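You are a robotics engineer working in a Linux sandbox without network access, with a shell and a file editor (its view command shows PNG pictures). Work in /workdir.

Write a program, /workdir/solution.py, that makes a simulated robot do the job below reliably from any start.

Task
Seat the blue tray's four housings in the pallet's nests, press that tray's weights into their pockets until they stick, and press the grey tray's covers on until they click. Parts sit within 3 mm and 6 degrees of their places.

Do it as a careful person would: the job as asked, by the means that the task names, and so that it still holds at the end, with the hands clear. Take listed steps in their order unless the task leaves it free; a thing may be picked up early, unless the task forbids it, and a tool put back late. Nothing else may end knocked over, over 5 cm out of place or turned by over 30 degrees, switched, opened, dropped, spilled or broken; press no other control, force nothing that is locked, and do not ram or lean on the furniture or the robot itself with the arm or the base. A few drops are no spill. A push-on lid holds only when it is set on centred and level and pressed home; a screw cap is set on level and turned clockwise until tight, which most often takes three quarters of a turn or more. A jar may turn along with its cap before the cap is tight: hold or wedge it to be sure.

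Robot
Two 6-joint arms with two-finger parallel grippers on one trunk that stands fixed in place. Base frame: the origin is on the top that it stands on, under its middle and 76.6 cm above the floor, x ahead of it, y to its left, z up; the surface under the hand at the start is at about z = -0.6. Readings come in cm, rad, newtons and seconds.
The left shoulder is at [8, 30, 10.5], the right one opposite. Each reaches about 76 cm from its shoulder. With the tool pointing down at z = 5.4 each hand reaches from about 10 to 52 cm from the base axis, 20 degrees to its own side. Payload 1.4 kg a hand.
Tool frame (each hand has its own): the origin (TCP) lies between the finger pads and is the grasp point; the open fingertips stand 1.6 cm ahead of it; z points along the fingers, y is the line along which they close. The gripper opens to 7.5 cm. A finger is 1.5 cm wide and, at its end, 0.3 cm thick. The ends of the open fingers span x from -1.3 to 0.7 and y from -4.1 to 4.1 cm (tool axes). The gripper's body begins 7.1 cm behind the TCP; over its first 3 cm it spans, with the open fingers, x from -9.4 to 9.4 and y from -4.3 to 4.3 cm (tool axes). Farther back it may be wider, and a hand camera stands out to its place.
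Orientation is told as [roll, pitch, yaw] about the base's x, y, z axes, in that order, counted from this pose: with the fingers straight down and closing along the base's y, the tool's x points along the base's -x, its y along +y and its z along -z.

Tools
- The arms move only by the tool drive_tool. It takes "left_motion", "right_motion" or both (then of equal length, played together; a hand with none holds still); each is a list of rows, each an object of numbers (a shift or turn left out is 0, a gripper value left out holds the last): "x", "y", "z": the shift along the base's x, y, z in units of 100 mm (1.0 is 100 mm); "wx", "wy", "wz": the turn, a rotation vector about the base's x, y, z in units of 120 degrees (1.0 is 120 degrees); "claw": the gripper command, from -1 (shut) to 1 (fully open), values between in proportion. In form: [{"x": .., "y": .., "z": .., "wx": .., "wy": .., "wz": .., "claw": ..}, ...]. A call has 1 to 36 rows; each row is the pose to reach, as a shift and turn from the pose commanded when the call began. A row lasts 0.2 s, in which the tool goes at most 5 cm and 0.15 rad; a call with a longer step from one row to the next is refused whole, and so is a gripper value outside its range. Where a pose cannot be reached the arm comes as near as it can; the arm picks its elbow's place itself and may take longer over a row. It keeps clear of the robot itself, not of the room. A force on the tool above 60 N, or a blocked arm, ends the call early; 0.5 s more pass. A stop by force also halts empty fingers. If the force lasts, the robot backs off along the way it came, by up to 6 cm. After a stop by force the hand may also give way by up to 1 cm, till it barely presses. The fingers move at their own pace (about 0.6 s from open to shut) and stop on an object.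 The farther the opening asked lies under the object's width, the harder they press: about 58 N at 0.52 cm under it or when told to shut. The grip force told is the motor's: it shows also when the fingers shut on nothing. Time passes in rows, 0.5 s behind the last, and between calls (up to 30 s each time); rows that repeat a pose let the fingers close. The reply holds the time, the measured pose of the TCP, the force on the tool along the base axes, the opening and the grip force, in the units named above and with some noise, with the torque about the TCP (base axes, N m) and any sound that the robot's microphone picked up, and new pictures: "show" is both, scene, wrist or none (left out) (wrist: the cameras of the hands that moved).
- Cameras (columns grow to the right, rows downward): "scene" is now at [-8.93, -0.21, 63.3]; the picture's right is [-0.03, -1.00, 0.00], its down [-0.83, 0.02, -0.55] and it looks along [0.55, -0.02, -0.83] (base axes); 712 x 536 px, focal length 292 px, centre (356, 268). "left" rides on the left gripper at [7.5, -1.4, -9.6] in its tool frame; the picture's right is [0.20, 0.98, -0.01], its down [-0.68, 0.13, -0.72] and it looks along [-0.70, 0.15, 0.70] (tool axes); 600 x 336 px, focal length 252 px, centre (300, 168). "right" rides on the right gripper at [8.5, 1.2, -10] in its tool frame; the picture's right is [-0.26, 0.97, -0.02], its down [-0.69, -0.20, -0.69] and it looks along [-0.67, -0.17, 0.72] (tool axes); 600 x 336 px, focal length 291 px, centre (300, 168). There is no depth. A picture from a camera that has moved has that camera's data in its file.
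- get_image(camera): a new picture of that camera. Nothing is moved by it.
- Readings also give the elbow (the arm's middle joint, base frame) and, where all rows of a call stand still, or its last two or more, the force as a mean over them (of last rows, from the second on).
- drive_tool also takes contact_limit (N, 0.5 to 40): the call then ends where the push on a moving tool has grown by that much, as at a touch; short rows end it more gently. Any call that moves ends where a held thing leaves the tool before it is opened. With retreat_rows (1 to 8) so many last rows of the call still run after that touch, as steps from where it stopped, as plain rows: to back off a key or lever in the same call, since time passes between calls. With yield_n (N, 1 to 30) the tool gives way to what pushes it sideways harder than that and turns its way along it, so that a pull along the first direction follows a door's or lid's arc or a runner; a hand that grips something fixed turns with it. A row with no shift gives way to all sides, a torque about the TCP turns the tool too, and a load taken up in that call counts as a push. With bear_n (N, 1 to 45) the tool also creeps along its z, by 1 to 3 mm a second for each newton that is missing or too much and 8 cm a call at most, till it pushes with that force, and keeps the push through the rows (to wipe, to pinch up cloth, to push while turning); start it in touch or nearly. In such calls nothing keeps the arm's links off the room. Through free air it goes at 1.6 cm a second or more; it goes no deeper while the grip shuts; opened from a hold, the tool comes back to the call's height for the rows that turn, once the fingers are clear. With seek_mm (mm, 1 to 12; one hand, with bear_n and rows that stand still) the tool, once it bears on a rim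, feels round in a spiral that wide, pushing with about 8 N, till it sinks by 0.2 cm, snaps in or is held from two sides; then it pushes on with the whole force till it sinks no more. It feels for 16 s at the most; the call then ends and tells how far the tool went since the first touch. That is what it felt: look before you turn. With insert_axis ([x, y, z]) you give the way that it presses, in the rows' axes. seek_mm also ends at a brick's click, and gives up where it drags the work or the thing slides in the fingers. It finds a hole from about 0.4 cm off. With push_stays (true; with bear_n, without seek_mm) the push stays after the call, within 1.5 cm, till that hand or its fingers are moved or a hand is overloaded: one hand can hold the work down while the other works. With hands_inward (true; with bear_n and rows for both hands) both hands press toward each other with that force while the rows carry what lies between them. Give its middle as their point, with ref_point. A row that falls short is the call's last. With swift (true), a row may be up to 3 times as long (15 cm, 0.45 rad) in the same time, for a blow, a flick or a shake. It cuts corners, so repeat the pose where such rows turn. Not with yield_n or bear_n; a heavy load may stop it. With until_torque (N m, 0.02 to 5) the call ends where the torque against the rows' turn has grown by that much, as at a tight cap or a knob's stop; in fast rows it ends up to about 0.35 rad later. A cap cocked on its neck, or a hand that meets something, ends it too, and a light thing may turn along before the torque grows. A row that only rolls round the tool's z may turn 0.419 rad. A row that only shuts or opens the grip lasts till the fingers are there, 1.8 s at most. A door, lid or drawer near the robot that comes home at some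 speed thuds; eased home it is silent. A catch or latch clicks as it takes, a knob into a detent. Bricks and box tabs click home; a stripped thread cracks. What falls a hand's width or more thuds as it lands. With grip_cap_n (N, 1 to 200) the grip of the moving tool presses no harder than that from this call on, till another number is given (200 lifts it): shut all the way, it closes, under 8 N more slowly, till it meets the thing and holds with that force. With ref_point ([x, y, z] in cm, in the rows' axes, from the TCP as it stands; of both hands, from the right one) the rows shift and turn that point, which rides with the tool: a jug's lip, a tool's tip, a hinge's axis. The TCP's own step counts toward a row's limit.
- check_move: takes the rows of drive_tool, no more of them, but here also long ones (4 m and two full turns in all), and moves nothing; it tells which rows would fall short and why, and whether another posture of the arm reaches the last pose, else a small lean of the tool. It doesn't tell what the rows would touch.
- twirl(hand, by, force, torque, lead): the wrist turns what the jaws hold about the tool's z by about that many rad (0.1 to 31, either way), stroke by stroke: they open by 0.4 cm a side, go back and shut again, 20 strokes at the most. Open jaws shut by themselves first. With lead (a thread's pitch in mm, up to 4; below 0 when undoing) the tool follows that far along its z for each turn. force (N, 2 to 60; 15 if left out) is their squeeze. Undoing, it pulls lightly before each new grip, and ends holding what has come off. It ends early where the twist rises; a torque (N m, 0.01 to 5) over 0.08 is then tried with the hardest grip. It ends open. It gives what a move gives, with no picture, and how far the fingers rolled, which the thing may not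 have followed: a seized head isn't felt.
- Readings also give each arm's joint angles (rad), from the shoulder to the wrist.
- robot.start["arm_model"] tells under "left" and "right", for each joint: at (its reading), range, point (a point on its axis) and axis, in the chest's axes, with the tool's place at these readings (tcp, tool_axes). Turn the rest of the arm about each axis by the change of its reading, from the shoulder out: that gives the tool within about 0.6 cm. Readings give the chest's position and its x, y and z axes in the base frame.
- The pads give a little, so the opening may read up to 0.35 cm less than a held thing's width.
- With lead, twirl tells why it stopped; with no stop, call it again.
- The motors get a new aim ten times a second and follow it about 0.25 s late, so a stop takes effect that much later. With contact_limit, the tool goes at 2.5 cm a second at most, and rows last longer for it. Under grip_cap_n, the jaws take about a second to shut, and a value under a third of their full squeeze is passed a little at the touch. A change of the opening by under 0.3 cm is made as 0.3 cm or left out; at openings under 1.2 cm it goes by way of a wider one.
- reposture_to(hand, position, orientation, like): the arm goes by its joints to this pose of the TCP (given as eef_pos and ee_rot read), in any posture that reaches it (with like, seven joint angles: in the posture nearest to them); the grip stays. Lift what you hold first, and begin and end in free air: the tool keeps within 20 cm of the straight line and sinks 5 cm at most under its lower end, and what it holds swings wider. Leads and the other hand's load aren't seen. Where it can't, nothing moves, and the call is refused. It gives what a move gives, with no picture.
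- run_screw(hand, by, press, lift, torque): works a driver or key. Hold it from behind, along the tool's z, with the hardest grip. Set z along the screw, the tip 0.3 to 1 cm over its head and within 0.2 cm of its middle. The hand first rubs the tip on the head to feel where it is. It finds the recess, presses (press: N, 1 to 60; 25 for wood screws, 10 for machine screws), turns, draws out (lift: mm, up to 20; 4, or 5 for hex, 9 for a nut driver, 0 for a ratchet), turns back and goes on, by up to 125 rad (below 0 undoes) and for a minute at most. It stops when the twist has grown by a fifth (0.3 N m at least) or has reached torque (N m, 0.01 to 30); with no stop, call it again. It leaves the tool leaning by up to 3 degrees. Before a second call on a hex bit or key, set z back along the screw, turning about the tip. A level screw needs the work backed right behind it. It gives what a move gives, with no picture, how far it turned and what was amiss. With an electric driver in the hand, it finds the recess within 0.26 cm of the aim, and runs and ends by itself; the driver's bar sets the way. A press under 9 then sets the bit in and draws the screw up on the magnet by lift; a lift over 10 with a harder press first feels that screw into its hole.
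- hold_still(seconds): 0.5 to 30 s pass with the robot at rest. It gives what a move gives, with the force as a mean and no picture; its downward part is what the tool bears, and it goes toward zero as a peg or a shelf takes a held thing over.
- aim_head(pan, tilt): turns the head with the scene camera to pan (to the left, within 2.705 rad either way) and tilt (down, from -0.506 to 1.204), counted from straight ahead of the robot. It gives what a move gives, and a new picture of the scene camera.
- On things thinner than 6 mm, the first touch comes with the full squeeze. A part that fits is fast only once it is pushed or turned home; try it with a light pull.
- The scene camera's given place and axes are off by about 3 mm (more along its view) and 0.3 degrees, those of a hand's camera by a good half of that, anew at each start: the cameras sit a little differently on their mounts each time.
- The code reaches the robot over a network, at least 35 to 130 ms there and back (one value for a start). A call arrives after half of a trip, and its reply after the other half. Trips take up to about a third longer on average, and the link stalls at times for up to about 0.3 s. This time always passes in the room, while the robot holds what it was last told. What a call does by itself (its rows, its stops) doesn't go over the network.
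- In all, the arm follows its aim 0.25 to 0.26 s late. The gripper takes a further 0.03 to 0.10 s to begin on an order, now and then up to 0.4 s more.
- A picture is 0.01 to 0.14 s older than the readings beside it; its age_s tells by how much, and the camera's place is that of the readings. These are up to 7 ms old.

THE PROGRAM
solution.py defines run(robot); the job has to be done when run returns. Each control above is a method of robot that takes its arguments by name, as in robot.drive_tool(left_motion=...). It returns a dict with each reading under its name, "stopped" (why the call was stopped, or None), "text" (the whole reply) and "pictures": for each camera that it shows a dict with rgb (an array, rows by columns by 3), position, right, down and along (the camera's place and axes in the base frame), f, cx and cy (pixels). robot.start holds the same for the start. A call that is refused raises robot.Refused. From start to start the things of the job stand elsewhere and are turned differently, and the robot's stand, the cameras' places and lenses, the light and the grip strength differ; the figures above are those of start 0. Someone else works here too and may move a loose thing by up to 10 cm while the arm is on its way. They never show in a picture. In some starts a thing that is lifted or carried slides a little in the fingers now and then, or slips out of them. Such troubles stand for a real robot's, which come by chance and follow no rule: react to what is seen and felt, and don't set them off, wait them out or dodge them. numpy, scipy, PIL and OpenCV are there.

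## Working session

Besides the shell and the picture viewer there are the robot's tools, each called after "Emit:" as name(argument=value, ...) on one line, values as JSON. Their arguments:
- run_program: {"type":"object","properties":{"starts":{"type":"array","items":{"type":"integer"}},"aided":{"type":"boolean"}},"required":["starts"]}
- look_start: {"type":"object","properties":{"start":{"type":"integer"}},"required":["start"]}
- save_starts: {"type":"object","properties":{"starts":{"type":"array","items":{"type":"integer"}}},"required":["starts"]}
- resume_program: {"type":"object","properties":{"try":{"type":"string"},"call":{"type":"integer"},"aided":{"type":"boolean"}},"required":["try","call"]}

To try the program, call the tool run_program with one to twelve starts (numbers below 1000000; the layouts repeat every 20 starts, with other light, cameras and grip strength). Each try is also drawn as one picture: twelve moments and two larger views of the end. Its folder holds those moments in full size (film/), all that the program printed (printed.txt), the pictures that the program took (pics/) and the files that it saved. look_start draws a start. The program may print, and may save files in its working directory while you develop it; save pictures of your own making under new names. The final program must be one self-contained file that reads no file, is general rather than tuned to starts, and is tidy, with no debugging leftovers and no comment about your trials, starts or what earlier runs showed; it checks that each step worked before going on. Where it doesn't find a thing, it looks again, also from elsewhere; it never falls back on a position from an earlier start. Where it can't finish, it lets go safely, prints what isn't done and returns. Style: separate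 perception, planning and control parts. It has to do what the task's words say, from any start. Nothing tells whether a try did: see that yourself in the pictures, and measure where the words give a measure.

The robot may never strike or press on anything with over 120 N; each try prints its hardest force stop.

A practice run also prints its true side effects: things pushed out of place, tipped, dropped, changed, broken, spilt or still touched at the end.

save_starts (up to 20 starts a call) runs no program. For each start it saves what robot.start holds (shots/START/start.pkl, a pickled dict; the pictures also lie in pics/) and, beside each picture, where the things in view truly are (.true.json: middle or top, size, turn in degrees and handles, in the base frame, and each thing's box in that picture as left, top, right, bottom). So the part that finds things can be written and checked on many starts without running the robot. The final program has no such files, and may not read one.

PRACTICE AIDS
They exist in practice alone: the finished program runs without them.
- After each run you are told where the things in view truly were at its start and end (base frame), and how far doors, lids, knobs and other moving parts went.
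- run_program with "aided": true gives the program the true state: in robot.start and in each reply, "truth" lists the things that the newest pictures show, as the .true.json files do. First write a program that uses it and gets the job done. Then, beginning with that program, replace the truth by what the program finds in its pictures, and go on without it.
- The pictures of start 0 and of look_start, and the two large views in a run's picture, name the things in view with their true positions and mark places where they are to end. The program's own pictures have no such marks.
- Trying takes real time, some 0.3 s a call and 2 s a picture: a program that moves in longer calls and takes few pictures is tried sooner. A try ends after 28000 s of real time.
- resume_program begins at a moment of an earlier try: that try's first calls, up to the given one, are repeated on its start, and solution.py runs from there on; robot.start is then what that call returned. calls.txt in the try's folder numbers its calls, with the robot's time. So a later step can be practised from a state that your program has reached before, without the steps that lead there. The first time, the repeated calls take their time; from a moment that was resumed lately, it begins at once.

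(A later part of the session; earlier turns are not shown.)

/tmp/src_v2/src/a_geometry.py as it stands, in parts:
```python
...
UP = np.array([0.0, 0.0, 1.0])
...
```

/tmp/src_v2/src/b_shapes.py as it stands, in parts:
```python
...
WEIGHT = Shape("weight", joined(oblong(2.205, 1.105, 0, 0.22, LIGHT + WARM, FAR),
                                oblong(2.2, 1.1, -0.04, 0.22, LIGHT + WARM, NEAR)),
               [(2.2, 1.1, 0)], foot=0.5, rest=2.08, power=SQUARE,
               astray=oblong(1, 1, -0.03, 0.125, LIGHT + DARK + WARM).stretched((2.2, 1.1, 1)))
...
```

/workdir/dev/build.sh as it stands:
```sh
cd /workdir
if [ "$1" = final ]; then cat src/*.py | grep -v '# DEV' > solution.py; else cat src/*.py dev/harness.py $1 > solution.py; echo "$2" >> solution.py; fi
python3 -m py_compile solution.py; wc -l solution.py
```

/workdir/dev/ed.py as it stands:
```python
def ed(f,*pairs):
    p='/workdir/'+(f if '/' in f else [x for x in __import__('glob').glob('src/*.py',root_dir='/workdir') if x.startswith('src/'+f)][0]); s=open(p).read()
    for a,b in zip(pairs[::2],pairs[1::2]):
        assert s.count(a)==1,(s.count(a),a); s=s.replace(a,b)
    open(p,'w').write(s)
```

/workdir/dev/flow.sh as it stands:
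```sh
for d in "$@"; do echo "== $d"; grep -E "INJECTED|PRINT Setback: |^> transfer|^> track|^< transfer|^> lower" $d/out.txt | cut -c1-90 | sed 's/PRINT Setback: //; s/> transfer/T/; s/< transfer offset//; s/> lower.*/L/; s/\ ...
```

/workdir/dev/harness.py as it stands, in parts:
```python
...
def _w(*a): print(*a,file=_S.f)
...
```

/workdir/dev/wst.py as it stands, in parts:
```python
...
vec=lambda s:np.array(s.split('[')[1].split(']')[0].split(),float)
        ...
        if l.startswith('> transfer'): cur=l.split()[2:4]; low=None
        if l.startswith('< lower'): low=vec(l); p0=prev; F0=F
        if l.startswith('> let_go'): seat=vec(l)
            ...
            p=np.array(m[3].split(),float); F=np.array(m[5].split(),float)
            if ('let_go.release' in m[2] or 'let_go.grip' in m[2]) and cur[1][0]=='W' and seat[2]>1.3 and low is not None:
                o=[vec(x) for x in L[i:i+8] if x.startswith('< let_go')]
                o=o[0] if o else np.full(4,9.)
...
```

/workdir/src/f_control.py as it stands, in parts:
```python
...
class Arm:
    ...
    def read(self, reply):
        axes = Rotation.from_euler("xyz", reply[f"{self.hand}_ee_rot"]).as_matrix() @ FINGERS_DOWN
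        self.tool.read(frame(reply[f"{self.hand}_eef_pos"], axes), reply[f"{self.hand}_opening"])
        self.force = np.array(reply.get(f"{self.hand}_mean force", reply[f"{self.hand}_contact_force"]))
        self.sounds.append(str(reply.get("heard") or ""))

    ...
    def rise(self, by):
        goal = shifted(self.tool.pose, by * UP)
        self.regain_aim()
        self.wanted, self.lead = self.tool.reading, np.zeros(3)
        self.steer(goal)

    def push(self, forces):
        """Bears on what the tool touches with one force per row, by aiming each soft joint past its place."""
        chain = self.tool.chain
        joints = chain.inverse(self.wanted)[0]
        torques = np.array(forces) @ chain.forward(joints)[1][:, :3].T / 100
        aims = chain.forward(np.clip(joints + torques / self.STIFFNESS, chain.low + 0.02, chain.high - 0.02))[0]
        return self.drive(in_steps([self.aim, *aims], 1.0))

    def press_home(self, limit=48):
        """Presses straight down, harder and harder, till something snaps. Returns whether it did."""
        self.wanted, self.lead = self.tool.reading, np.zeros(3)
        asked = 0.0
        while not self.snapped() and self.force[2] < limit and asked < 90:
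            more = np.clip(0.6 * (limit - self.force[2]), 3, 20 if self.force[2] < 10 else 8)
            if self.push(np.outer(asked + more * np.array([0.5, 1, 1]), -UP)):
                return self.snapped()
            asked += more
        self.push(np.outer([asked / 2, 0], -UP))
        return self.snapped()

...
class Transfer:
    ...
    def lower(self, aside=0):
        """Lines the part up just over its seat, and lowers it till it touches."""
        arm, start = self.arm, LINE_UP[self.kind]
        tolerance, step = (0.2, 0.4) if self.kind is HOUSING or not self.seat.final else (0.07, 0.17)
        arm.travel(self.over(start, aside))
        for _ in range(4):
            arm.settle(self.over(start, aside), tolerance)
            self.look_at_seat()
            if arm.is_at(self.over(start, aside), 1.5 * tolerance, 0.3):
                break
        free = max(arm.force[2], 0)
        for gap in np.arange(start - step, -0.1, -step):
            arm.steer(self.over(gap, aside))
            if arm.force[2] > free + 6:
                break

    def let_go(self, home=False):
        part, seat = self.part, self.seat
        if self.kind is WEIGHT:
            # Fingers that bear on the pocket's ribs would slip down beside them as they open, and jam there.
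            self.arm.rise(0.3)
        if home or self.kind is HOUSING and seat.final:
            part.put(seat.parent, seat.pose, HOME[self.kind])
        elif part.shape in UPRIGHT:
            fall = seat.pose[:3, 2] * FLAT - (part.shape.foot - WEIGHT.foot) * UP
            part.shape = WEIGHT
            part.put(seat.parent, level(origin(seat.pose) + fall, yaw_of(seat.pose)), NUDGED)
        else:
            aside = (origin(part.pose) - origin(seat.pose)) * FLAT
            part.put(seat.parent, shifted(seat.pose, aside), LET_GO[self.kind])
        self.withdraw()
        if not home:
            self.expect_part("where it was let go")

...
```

Emit:
run_program(starts=[650017,3319,24695,24,25,27], aided=true)

```text
start 650017: the program ran to its end; ended at 461 s after 353 calls; force stops 3, the hardest at 69 N; side effects: none; picture: runs/037_start650017/film.png
truly, at the start (base frame, cm): nest pallet middle [32.7, 1.1, 0.4], turned -89.0 degrees; speaker housing middle [24.6, 21.3, 1.7], turned 28.0 degrees; speaker housing middle [25.0, 31.4, 1.7], turned -162.0 degrees; speaker housing middle [39.3, 21.3, 1.7], turned 116.0 degrees; speaker housing middle [37.2, 33.3, 1.7], turned -163.0 degrees; ballast weight middle [48.0, 19.2, 1.0], turned -4.0 degrees; housing cover middle [36.8, -17.7, 0.4], turned -92.0 degrees; ballast weight middle [47.5, 24.6, 1.0], turned 7.0 degrees; housing cover middle [38.3, -28.8, 0.4], turned -168.0 degrees; ballast weight middle [47.4, 29.5, 1.0], turned 13.0 degrees; housing cover middle [22.0, -16.4, 0.5], turned 177.0 degrees; ballast weight middle [48.0, 34.3, 1.0], turned -166.0 degrees; housing cover middle [23.8, -30.3, 0.4], turned -8.0 degrees; housing tray middle [34.8, 26.8, 0.1], turned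 90.0 degrees; work board middle [40.5, 36.9, -0.7], turned -89.0 degrees; cover tray middle [30.8, -24.1, -0.4], turned -82.0 degrees
truly, at the end (base frame, cm): nest pallet middle [32.7, 1.1, 0.4], turned -89.0 degrees; speaker housing middle [38.9, -3.9, 2.1], turned 1.0 degrees; speaker housing middle [26.4, 6.2, 2.1], turned -179.0 degrees; speaker housing middle [26.6, -4.3, 2.1], turned -179.0 degrees; speaker housing middle [38.7, 6.5, 2.1], turned -178.0 degrees; ballast weight middle [38.9, -3.9, 2.2], turned -3.0 degrees; housing cover middle [38.5, 6.5, 4.3], turned -178.0 degrees; housing cover middle [38.7, -3.9, 4.3], turned 179.0 degrees; housing cover middle [26.2, 6.2, 4.3], turned -179.0 degrees; ballast weight middle [38.7, 6.5, 2.2], turned -180.0 degrees; housing cover middle [26.8, -4.3, 4.3], turned 1.0 degrees; steel weight middle [26.4, -53.9, 0.7], turned -63.0 degrees; steel weight middle [26.5, -50.5, 0.4], turned 2.0 degrees; steel weight middle [26.5, -47.1, 0.7], turned 44.0 degrees; steel weight middle [27.7, -48.0, 1.1], turned 31.0 degrees; steel weight middle [30.3, -50.8, 1.1], turned -166.0 degrees
All housings are seated, with their weights stuck and their covers clicked on.
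real 627 cpu 55

start 3319: the program ran to its end; ended at 576 s after 433 calls; force stops 3, the hardest at 64 N; side effects: none; picture: runs/037_start3319/film.png
truly, at the start (base frame, cm): nest pallet middle [31.4, -10.0, 0.7], turned -88.0 degrees; speaker housing middle [30.2, 11.4, 2.0], turned 152.0 degrees; speaker housing middle [29.7, 22.2, 2.0], turned 42.0 degrees; speaker housing middle [41.9, 11.0, 2.0], turned 49.0 degrees; speaker housing middle [42.5, 21.9, 2.0], turned 26.0 degrees; ballast weight middle [51.4, 6.5, 1.3], turned 154.0 degrees; housing cover middle [35.3, -29.3, 0.7], turned 53.0 degrees; ballast weight middle [51.8, 12.5, 1.3], turned 170.0 degrees; housing cover middle [37.5, -41.1, 0.7], turned 25.0 degrees; ballast weight middle [52.1, 17.0, 1.3], turned -15.0 degrees; housing cover middle [23.7, -28.7, 0.7], turned 95.0 degrees; ballast weight middle [52.8, 22.0, 1.3], turned 168.0 degrees; housing cover middle [23.9, -40.0, 0.7], turned -17.0 degrees; mobile phone middle [43.3, 32.2, 0.3], turned -94.0 degrees; work board middle [45.2, 25.6, -0.4], turned -95.0 degrees; cover tray middle [29.8, -34.7, -0.1], turned -94.0 degrees
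truly, at the end (base frame, cm): nest pallet middle [31.4, -10.0, 0.7], turned -88.0 degrees; speaker housing middle [37.7, -15.0, 2.4], turned -178.0 degrees; speaker housing middle [25.0, -5.0, 2.4], turned 1.0 degrees; speaker housing middle [25.4, -15.4, 2.4], turned 1.0 degrees; speaker housing middle [37.5, -4.7, 2.4], turned 2.0 degrees; housing cover middle [37.7, -4.7, 4.6], turned 4.0 degrees; ballast weight middle [37.7, -15.0, 2.5], turned -177.0 degrees; housing cover middle [37.9, -15.0, 4.6], turned 3.0 degrees; ballast weight middle [25.0, -5.0, 2.5], turned 1.0 degrees; housing cover middle [24.8, -5.0, 4.6], turned -178.0 degrees; housing cover middle [25.6, -15.4, 4.6], turned 2.0 degrees; steel weight middle [22.6, -56.5, 1.0], turned 38.0 degrees; steel weight middle [23.7, -57.5, 1.3], turned 26.0 degrees; steel weight middle [22.3, -59.8, 0.7], turned -4.0 degrees; steel weight middle [27.5, -57.5, 1.4], turned 34.0 degrees; steel weight middle [26.9, -59.7, 2.0], turned -66.0 degrees
All housings are seated, with their weights stuck and their covers clicked on.
real 766 cpu 60

start 24695: the program ran to its end; ended at 614 s after 451 calls; force stops 4, the hardest at 66 N; side effects: none; picture: runs/037_start24695/film.png
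truly, at the start (base frame, cm): nest pallet middle [33.9, 5.6, 0.7], turned -86.0 degrees; speaker housing middle [26.4, 27.2, 2.0], turned 5.0 degrees; speaker housing middle [23.6, 38.9, 2.0], turned -148.0 degrees; speaker housing middle [39.1, 27.7, 2.0], turned 178.0 degrees; speaker housing middle [36.8, 38.5, 2.0], turned 64.0 degrees; ballast weight middle [49.1, 27.3, 1.2], turned -178.0 degrees; housing cover middle [41.5, -12.9, 0.7], turned 34.0 degrees; ballast weight middle [48.5, 33.0, 1.2], turned 2.0 degrees; housing cover middle [42.8, -24.1, 0.7], turned -173.0 degrees; ballast weight middle [47.9, 38.0, 1.2], turned 9.0 degrees; housing cover middle [28.8, -12.7, 0.7], turned -150.0 degrees; ballast weight middle [47.0, 42.9, 1.2], turned 176.0 degrees; housing cover middle [31.0, -24.4, 0.7], turned 110.0 degrees; housing tray middle [35.8, 33.3, 0.4], turned 98.0 degrees; steel weight middle [40.2, -37.4, 1.0], turned 1.0 degrees; steel weight middle [40.0, -40.6, 0.7], turned -48.0 degrees
truly, at the end (base frame, cm): nest pallet middle [33.9, 5.6, 0.7], turned -86.0 degrees; speaker housing middle [28.0, 0.0, 2.4], turned 3.0 degrees; speaker housing middle [27.3, 10.3, 2.4], turned -176.0 degrees; speaker housing middle [40.5, 0.8, 2.4], turned -175.0 degrees; speaker housing middle [39.7, 11.3, 2.4], turned 3.0 degrees; ballast weight middle [40.5, 0.8, 2.4], turned -175.0 degrees; housing cover middle [27.1, 10.3, 4.5], turned -177.0 degrees; housing cover middle [40.7, 0.8, 4.5], turned 5.0 degrees; housing cover middle [39.9, 11.3, 4.5], turned 4.0 degrees; housing cover middle [27.8, 0.0, 4.5], turned -176.0 degrees; steel weight middle [32.7, -47.9, 0.9], turned -58.0 degrees; steel weight middle [32.4, -44.4, 0.7], turned 7.0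 degrees; steel weight middle [34.9, -52.4, 0.7], turned 20.0 degrees; steel weight middle [35.8, -54.9, 1.5], turned -39.0 degrees; steel weight middle [36.6, -52.3, 1.8], turned 91.0 degrees; steel weight middle [32.2, -41.1, 0.9], turned 49.0 degrees
truly, parts that move: kitchen scale tare button slides from 0 (shut) to 2 (open) mm: -0 at the start, -0 to -0 on the way, -0 at the end
All housings are seated, with their weights stuck and their covers clicked on.
real 807 cpu 69

start 24: the program ran to its end; ended at 508 s after 379 calls; force stops 3, the hardest at 64 N; side effects: none; picture: runs/037_start24/film.png
truly, at the start (base frame, cm): nest pallet middle [30.8, -7.8, 0.4], turned -91.0 degrees; speaker housing middle [26.4, 12.7, 1.7], turned 82.0 degrees; speaker housing middle [26.7, 24.4, 1.7], turned -24.0 degrees; speaker housing middle [38.6, 13.1, 1.7], turned 99.0 degrees; speaker housing middle [38.6, 24.7, 1.7], turned -165.0 degrees; ballast weight middle [48.2, 12.0, 1.0], turned 19.0 degrees; housing cover middle [38.1, -25.3, 0.4], turned -4.0 degrees; ballast weight middle [48.9, 16.7, 1.0], turned 3.0 degrees; housing cover middle [37.0, -37.0, 0.4], turned -175.0 degrees; ballast weight middle [48.0, 21.8, 1.0], turned 3.0 degrees; housing cover middle [24.3, -26.5, 0.4], turned 176.0 degrees; ballast weight middle [48.2, 27.7, 1.0], turned -7.0 degrees; housing cover middle [23.1, -37.0, 0.4], turned 171.0 degrees; work board middle [39.7, 29.9, -0.7], turned -90.0 degrees; mobile phone middle [37.2, 36.3, 0.0], turned -89.0 degrees; housing tray middle [35.3, 19.0, 0.1], turned 92.0 degrees
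truly, at the end (base frame, cm): nest pallet middle [30.8, -7.8, 0.4], turned -92.0 degrees; speaker housing middle [36.8, -13.2, 2.2], turned -2.0 degrees; speaker housing middle [24.8, -2.3, 2.2], turned -3.0 degrees; speaker housing middle [24.4, -12.8, 2.2], turned 179.0 degrees; speaker housing middle [37.1, -2.8, 2.2], turned 177.0 degrees; ballast weight middle [36.8, -13.2, 2.2], turned -2.0 degrees; housing cover middle [37.3, -2.8, 4.3], turned -1.0 degrees; housing cover middle [36.6, -13.2, 4.3], turned 179.0 degrees; housing cover middle [24.6, -2.3, 4.3], turned 176.0 degrees; ballast weight middle [24.8, -2.3, 2.2], turned -3.0 degrees; housing cover middle [24.2, -12.8, 4.3], turned 179.0 degrees; steel weight middle [23.9, -53.8, 0.7], turned 43.0 degrees; steel weight middle [25.1, -54.7, 1.1], turned 30.0 degrees; steel weight middle [23.8, -57.1, 0.5], turned 1.0 degrees; steel weight middle [28.5, -56.6, 1.8], turned -61.0 degrees; steel weight middle [23.7, -60.6, 0.7], turned -64.0 degrees
truly, parts that move: kitchen scale tare button slides from 0 (shut) to 2 (open) mm: -0 at the start, -0 to -0 on the way, -0 at the end
All housings are seated, with their weights stuck and their covers clicked on.
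real 668 cpu 57

start 25: the simulator could not run this start; take another

start 27: the program ran to its end; ended at 630 s after 455 calls; force stops 3, the hardest at 75 N; side effects: none; picture: runs/037_start27/film.png
truly, at the start (base frame, cm): nest pallet middle [34.1, 5.3, 0.9], turned -93.0 degrees; speaker housing middle [31.5, 24.8, 2.2], turned 1.0 degrees; speaker housing middle [29.9, 37.8, 2.2], turned -5.0 degrees; speaker housing middle [43.6, 24.2, 2.2], turned -51.0 degrees; speaker housing middle [44.3, 36.8, 2.2], turned -171.0 degrees; ballast weight middle [53.3, 21.2, 1.4], turned -7.0 degrees; housing cover middle [39.0, -14.8, 0.9], turned 43.0 degrees; ballast weight middle [53.2, 26.0, 1.4], turned 163.0 degrees; housing cover middle [37.6, -26.5, 0.9], turned 164.0 degrees; ballast weight middle [53.9, 31.2, 1.4], turned -167.0 degrees; housing cover middle [23.9, -10.9, 1.0], turned 109.0 degrees; ballast weight middle [54.6, 36.7, 1.4], turned 8.0 degrees; housing cover middle [24.0, -25.0, 0.9], turned 161.0 degrees; housing tray middle [40.6, 30.1, 0.6], turned 85.0 degrees; steel weight middle [31.7, -39.9, 1.2], turned -11.0 degrees; work board middle [46.6, 39.9, -0.2], turned -95.0 degrees
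truly, at the end (base frame, cm): nest pallet middle [34.1, 5.3, 0.9], turned -93.0 degrees; speaker housing middle [27.6, 0.4, 2.6], turned -2.0 degrees; speaker housing middle [28.2, 10.7, 2.6], turned -3.0 degrees; speaker housing middle [40.0, -0.2, 2.6], turned -2.0 degrees; speaker housing middle [40.5, 10.2, 2.6], turned 178.0 degrees; ballast weight middle [40.0, -0.2, 2.7], turned -3.0 degrees; housing cover middle [39.8, -0.2, 4.7], turned 178.0 degrees; ballast weight middle [27.6, 0.4, 2.7], turned 179.0 degrees; housing cover middle [27.4, 0.4, 4.7], turned 178.0 degrees; housing cover middle [40.3, 10.2, 4.7], turned 178.0 degrees; housing cover middle [28.4, 10.7, 4.7], turned -2.0 degrees; steel weight middle [25.1, -53.8, 2.0], turned 79.0 degrees; steel weight middle [22.2, -48.7, 1.1], turned -70.0 degrees; steel weight middle [23.8, -56.2, 1.7], turned -51.0 degrees; steel weight middle [23.4, -53.6, 0.9], turned 8.0 degrees; steel weight middle [25.0, -54.1, 1.5], turned 129.0 degrees
All housings are seated, with their weights stuck and their covers clicked on.
real 807 cpu 65
```

```bash
cd /workdir; python3 dev/wst.py 37 37; sh dev/flow.sh runs/037_start{650017,3319,24695,24,27} | grep -v " H[0-9]" | cut -c1-150
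```

```text
0
low: side gap tilt turn | Ftouch Frel | unload xy z | release xy z | after: side up tilt turn
== runs/037_start650017

T left W7 [2 | L |  ok
T left W6 [2 | L |  ok
T left W9 [3 | L |  ok
T left W8 [3 | L |  ok
T right C11  | L |  ok
T right C13  | L |  ok
T right C12  | L |  ok
T right C10  | L |  ok
== runs/037_start3319

T left W7 [2 | L |  ok
T left W6 [  | L |  [0.26 0.1  2.54 1.14] [0.08 0.25 0.1 ]
T right W6 [ | L |  ok
T left W8 [3 | L |  ok
T left W9 [3 | L |  [ 0.1  -0.04  0.4   0.58] [ 0.06  0.08 -0.04]
T right W9 [ | L |  ok
T right C11  | L |  ok
T right C12  | L |  ok
T right C13  | L | L |  ok
T right C10  | L |  ok
== runs/037_start24695

T left W8 [2 | L |  ok
T left W9 [4 | L |  ok
T left W6 [2 | L |  ok
T left W7 [4 | L |  ok
T right C11  | L |  ok
T left C13 [ | L | L | L |  ok
T right C10  | a cover isn't where it was seen. | > track_down [ 31.31 -25.04  -0.9 ]
T right C10  | L |  ok
T right C12  | L |  ok
== runs/037_start24

T left W6 [  | L |  ok
T left W7 [2 | L |  ok
T left W9 [3 | L |  ok
T left W8 [2 | L |  [0.13 0.04 0.56 0.17] [-0.05  0.12  0.04]
T right W8 [ | L |  ok
T right C13  | L |  ok
T right C12  | L |  ok
T right C11  | L |  ok
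T right C10  | L |  ok
== runs/037_start27

T left W7 [2 | L |  ok
T left W9 [4 | L |  [0.28 0.14 2.4  0.85] [ 0.28 -0.07  0.14]
T left W9 [4 | L |  ok
T left W8 [2 | L |  [0.27 0.15 2.41 0.26] [ 0.25 -0.11  0.15]
T left W8 [2 | L |  ok
T left W6 [4 | L |  ok
T right C12  | L |  ok
T left C10 [ | L |  ok
T right C11  | L |  ok
T right C13  | L |  okTraceback (most recent call last):
  File "/workdir/dev/wst.py", line 21, in <module>
    for q in (5,25,50,75,95,100): print(q,np.percentile(R,q,axis=0))
                                          ~~~~~~~~~~~~~^^^^^^^^^^^^
    return _quantile_unchecked(
        a, q, axis, out, overwrite_input, method, keepdims, weights)
    return _ureduce(a,
                    func=_quantile_ureduce_func,
    ...<5 lines>...
                    overwrite_input=overwrite_input,
                    method=method)
    r = func(a, **kwargs)
    result = _quantile(arr,
                       quantiles=q,
    ...<2 lines>...
                       out=out,
                       weights=wgt)
    slices_having_nans = np.isnan(arr[-1, ...])
                                  ~~~^^^^^^^^^
IndexError: index -1 is out of bounds for axis 0 with size 0
```

```bash
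cd /workdir; sed -i "s/'let_go.grip' in m\[2\]/'withdraw.release' in m[2]/; s/L\[i:i+8\]/L[i:i+12]/" dev/wst.py; python3 dev/wst.py 37 37; f() { awk -v p="$2" '$0 ~ p{c++} c==1{print; n++} n>'$3'{exit}' runs/$1/out.txt | sed -E 's/ +/ /g; s/ t[0-9]+ / /; s/\[ /[/g; s/ \]/]/g' | cut -c1-170; }; f 037_start27 "^> lower left W9" 22;  f 037_start3319 "^> let_go left W9" 24; f 037_start24 "^> let_go left W8" 24
```

```text
29
low: side gap tilt turn | Ftouch Frel | unload xy z | release xy z | after: side up tilt turn
5 [ 0.02  0.09  0.12  0.1   2.   -1.6   0.03  0.08  0.02 -0.01  0.03 -0.02  0.14  0.11]
25 [ 0.04  0.16  0.24  0.21  6.   -1.    0.05  0.11  0.04  0.01  0.05  0.04  0.41  0.44]
50 [ 0.06  0.19  0.43  0.33  8.   -1.    0.08  0.19  0.05  0.04  0.08  0.08  0.46  0.65]
75 [0.09 0.26 0.6  0.65 9.   0.   0.13 0.29 0.1  0.11 0.11 0.12 0.84 0.89]
95 [ 0.18  0.32  0.86  1.   11.    1.    0.21  0.41  0.16  0.26  0.28  0.17  2.9   1.85]
100 [ 0.21  0.34  0.95  1.22 12.    4.    0.22  0.45  0.19  0.34  0.33  0.2   4.49  5.87]
bad 5
037_start25 164 [ 0.05  0.32  0.18  0.2   7.   -1.    0.04  0.11  0.11  0.11  0.08  0.1   2.84  5.87]
037_start25 231 [0.08 0.31 0.73 0.25 3.   0.   0.15 0.29 0.03 0.08 0.33 0.2  4.49 0.18]
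037_start27 166 [0.09 0.28 0.14 0.16 0.   0.   0.21 0.37 0.04 0.11 0.28 0.14 2.4  0.85]
037_start27 242 [ 0.14  0.34  0.66  0.19 11.   -2.    0.05  0.43  0.05  0.14  0.27  0.15  2.41  0.26]
037_start3319 167 [0.21 0.24 0.95 0.27 6.   0.   0.09 0.17 0.14 0.23 0.26 0.1  2.54 1.14]
> lower left W9 [40.55 -0.15 2.79]
 #150 g.lower.travel l5 [40.08 -0.56 5.26] e [0.13 0.05 0.32] F [0 -1 1] o 2.07
 #151 lower.settle.steer l2 [40.01 -0.59 5.09] e [0.05 0.04 0.12] F [-3 1 0] o 2.07
 #152 LOOK W9:24/1.00/1 H4:90/0.97/1 P0:77/0.88/2 H3:68/0.99/1 C13:46/0.93/0
 H4 err [0.43 0.05 -0.1] yaw 0.8 tilt 0.2/0 W9 err [0.45 0.02 -0.05] yaw -0.0 tilt 0.4/0 inhand [-0.01 0.03 0.01 -0.38 -0.15 0.41]
 #153 lower.settle.steer l2 [39.81 -0.59 4.89] e [-0.09 0.07 -0.06] F [-3 3 -1] o 2.07
 #154 lower.settle.steer l2 [39.83 -0.64 4.94] e [-0.07 0.02 -0.01] F [-4 2 -2] o 2.07
 #155 lower.settle.steer l2 [40.07 -0.86 5.08] e [0.17 -0.2 0.13] F [-5 3 -2] o 2.07
 #156 lower.settle.steer l2 [40.07 -0.8 4.94] e [0.17 -0.14 -0.01] F [-4 4 -2] o 2.07
 #157 lower.settle.steer l2 [39.81 -0.69 4.73] e [-0.1 -0.03 -0.22] F [4 -2 2] o 2.07
 #158 lower.settle.steer l2 [39.91 -0.75 4.9] e [0. -0.09 -0.05] F [-2 2 -2] o 2.07
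 #159 lower.settle.steer l2 [39.92 -0.72 4.94] e [0.01 -0.06 -0.01] F [3 -3 0] o 2.07
 #160 LOOK W9:25/1.00/3 H4:90/0.96/3 P0:73/0.96/1 H3:61/1.00/1 C13:47/0.94/1
 H4 err [0.42 0.07 -0.09] yaw 0.7 tilt 0.1/0 W9 err [0.38 0.02 -0.11] yaw 1.0 tilt 0.1/0 inhand [0.01 0.03 0.02 -0.34 -0.13 0.54]
 #161 g.lower.steer l2 [39.61 -0.41 4.76] e [-0.25 0.25 -0.14] F [5 -4 0] o 2.07
 #162 g.lower.steer l2 [39.7 -0.47 4.68] e [-0.15 0.18 0.02] F [4 -4 2] o 2.07
 #163 g.lower.steer l2 [39.74 -0.44 4.63] e [-0.12 0.22 0.14] F [-2 2 0] o 2.07
 #164 g.lower.steer l2 [39.92 -0.73 4.63] e [0.06 -0.07 0.31] F [-2 2 0] o 2.07
< lower offset [0.09 0.28 0.14 0.16] [0.06 -0.07 0.28]
> let_go left W9 [40.52 -0.13 2.81]
 #165 let_go.rise.steer l2 [40.09 -0.86 5.] e [0.17 -0.13 0.07] F [-3 3 -2] o 2.07
 #166 withdraw.release.grip l3 [40.05 -0.85 5.11] e [0.13 -0.12 0.18] F [1 -1 0] o 3.07
 #167 withdraw.rise.steer l3 [40.17 -1.03 6.6] e [0.11 -0.2 -0.01] F [-1 2 -2] o 3.07
> let_go left W9 [30.48 11.07 0.58]
 #254 let_go.rise.steer l2 [30.29 10.98 2.61] e [0.04 -0.01 -0.12] F [2 -2 -1] o 2.07
 #255 withdraw.release.grip l3 [30.35 11.06 2.61] e [0.1 0.07 -0.12] F [1 -1 -1] o 3.08
 #256 withdraw.rise.steer l3 [30.36 11.04 3.91] e [0.01 -0.04 -0.2] F [0 0 -2] o 3.08
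 #257 LOOK W9:60/1.00/0 P0:52/0.75/0
 W9 err [0.14 -0.24 -0.21] yaw 0.4 tilt 0.4/0
< let_go offset [0.1 -0.04 0.4 0.58] [0.06 0.08 -0.04]
< transfer offset [0.1 -0.04 0.4 0.58] [0.06 0.08 -0.04]
 #258 use.park.travel l23 [18.64 53.36 14.83] e [0.29 0.1 -0.] F [-1 -1 -1] o 3.08
> transfer right W9 [38.05 -15.55 2.58]
 #259 g.pick.travel r27 [30.19 10.8 6.01] e [-0.2 -0.23 0.11] F [0 0 2] o 3.08
 #260 LOOK W9:60/0.98/1 P0:70/0.97/0 W7:51/1.00/0
 W9 err [0.14 -0.24 -0.2] yaw 0.2 tilt 0.4/0
 #261 pick.settle.steer r4 [30.7 10.81 3.12] e [0.04 -0.09 0.01] F [0 0 2] o 3.08
 #262 LOOK W9:60/0.97/1 P0:58/0.72/0 W7:23/0.78/8
 W9 err [0.13 -0.24 -0.18] yaw 0.2 tilt 0.8/0
 #263 close_on.settle.steer r2 [30.6 10.79 2.04] e [-0.02 -0.15 -0.11] F [-4 -5 -1] o 3.08
 #264 close_on.settle.steer r2 [30.7 10.98 2.09] e [0.08 0. -0.02] F [-5 -4 0] o 3.08
 #265 pick.close_on.grip r3 [30.7 11. 2.09] e [0.08 0.02 -0.02] F [-4 -5 0] o 2.07
 #266 pick.rise.steer r3 [30.68 10.77 3.02] e [-0.02 -0.21 -0.57] F [0 1 -2] o 2.07
 #267 LOOK W9:29/0.96/0 P0:53/0.72/1 W7:23/0.87/9
 W9 err [0.15 -0.19 -0.17] yaw 0.3 tilt 1.1/0 inhand [-0.06 0.03 -0.02 -0.49 0. 0.28]
> place right W9 [38.05 -15.56 2.58]
 #268 place.bring.travel r14 [37.85 -15.57 7.06] e [-0.12 -0.1 -0.42] F [4 1 0] o 2.07
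 #269 LOOK W9:29/1.00/1 H4:96/0.73/3 H2:74/0.96/2 W8:60/1.00/1 C11:71/0.96/1
> let_go left W8 [26.37 12.84 0.42]
 #222 let_go.rise.steer l2 [26.11 12.29 1.9] e [-0.13 0.02 -0.26] F [2 -2 -1] o 2.1
 #223 withdraw.release.grip l3 [26.18 12.38 1.89] e [-0.06 0.11 -0.27] F [2 -2 -1] o 3.11
 #224 withdraw.rise.steer l3 [26.15 12.42 3.01] e [-0.03 0.03 -0.38] F [1 0 -2] o 3.11
 #225 LOOK W8:55/1.00/0 P0:65/0.91/0
 W8 err [-0.18 0.26 0.01] yaw 0.2 tilt 0.6/0
< let_go offset [0.13 0.04 0.56 0.17] [-0.05 0.12 0.04]
< transfer offset [0.13 0.04 0.56 0.17] [-0.05 0.12 0.04]
 #226 use.park.travel l24 [19.04 52.82 14.56] e [-0.23 0.08 -0.21] F [-2 -2 -2] o 3.11
> transfer right W8 [36.86 -13.11 2.42]
 #227 g.pick.travel r28 [26.66 12.82 6.28] e [0.05 -0.05 0.13] F [1 2 0] o 3.09
 #228 LOOK W8:60/1.00/0 P0:78/1.00/1 H3:48/0.98/1 W7:33/1.00/0 W9:37/0.70/1
 W8 err [-0.16 0.24 -0.02] yaw 0.3 tilt 0.2/0
 #229 pick.settle.steer r4 [26.42 12.68 2.96] e [-0.09 -0.09 -0.37] F [3 4 1] o 3.09
 #230 pick.settle.steer r2 [26.57 12.88 3.18] e [-0. 0.04 -0.12] F [-1 0 -1] o 3.09
 #231 LOOK W8:60/0.98/1 P0:70/0.79/0
 W8 err [-0.16 0.24 -0.] yaw 0.3 tilt 0.3/0
 #232 close_on.settle.steer r2 [26.55 12.83 2.53] e [0.02 0.03 0.21] F [1 3 1] o 3.09
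 #233 close_on.settle.steer r2 [26.51 12.77 2.33] e [-0.04 -0.07 0.01] F [3 4 1] o 3.09
 #234 pick.close_on.grip r3 [26.59 12.82 2.32] e [0.04 -0.02 0.] F [0 0 0] o 2.1
 #235 pick.rise.steer r3 [26.76 12.98 3.99] e [0.16 0.2 0.17] F [-2 -4 -1] o 2.1
 #236 LOOK W8:28/0.96/0 P0:58/0.97/0 W7:23/0.91/0
 W8 err [-0.13 0.12 -0.02] yaw 0.3 tilt 0.5/0 inhand [0.07 -0.02 0.02 0.38 0. 0.01]
> place right W8 [36.83 -13.09 2.42]
 #237 place.bring.travel r14 [36.73 -12.84 7.] e [-0.03 0.28 -0.1] F [4 2 0] o 2.1
```

```bash
cd /workdir; python3 - <<'E'
exec(open('dev/ed.py').read())
ed('f','''        if self.kind is WEIGHT:
            # Fingers that bear on the pocket's ribs would slip down beside them as they open, and jam there.
            self.arm.rise(0.3)
''','',
'''            if arm.force[2] > free + 6:
                break

    def let_go''','''            if arm.force[2] > free + 6:
                break
        # Fingers that bear on a pocket's ribs would slip down beside them as they open, and jam there.
        if self.kind is WEIGHT and arm.force[2] > free + 1:
            arm.ease(arm.force[2] - free)

    def let_go''',
'''    def press_home(self''','''    def ease(self, force):
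        """Presses down less hard by that much."""
        self.wanted = self.aim
        self.push([force * UP] * 2)

    def press_home(self''')
E
cat > dev/inject4.py <<'E'

# ---- lets every second weight go under load and by too little, so that the fingers pinch the pocket
def _inject4():
    ease,release=Arm.ease,Arm.release; S={}
    def ease2(arm,by):
        _w('INJECTED jam'); S['jam']=1; ease(arm,-JAM[0])
    def release2(arm,by=1.0): release(arm,JAM[1] if S.pop('jam',0) else by)
    Arm.ease,Arm.release=ease2,release2
_inject4()
E
python3 - <<'E'
s=open('/workdir/dev/wst.py').read()
s=s.replace("low=vec(l); p0=prev; F0=F","low=vec(l)").replace("            prev=p\n","            prev=p\n            if 'lower.steer' in m[2]: p0=p; F0=F\n")
open('/workdir/dev/wst.py','w').write(s)
E
sh dev/build.sh; export OMP_NUM_THREADS=1; timeout 500 python3 dev/fake.py 2 | tail -3; tail -5 runs/037_start25/out.txt | cut -c1-200
```

```text
1945 solution.py
All housings are seated, with their weights stuck and their covers clicked on.
real 26 cpu 26
time 357.95000000000044 calls 293 0
> stand_down
  #1496 t2194 stand_down.park.travel l26 [18.9  52.92 14.79] e [-0.08  0.57 -0.15] F [2 3 1] o 7.49
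> stand_down
PRINT Not done: 1 housing(s), 1 cover(s)
PRINT real 2413 cpu 288
```

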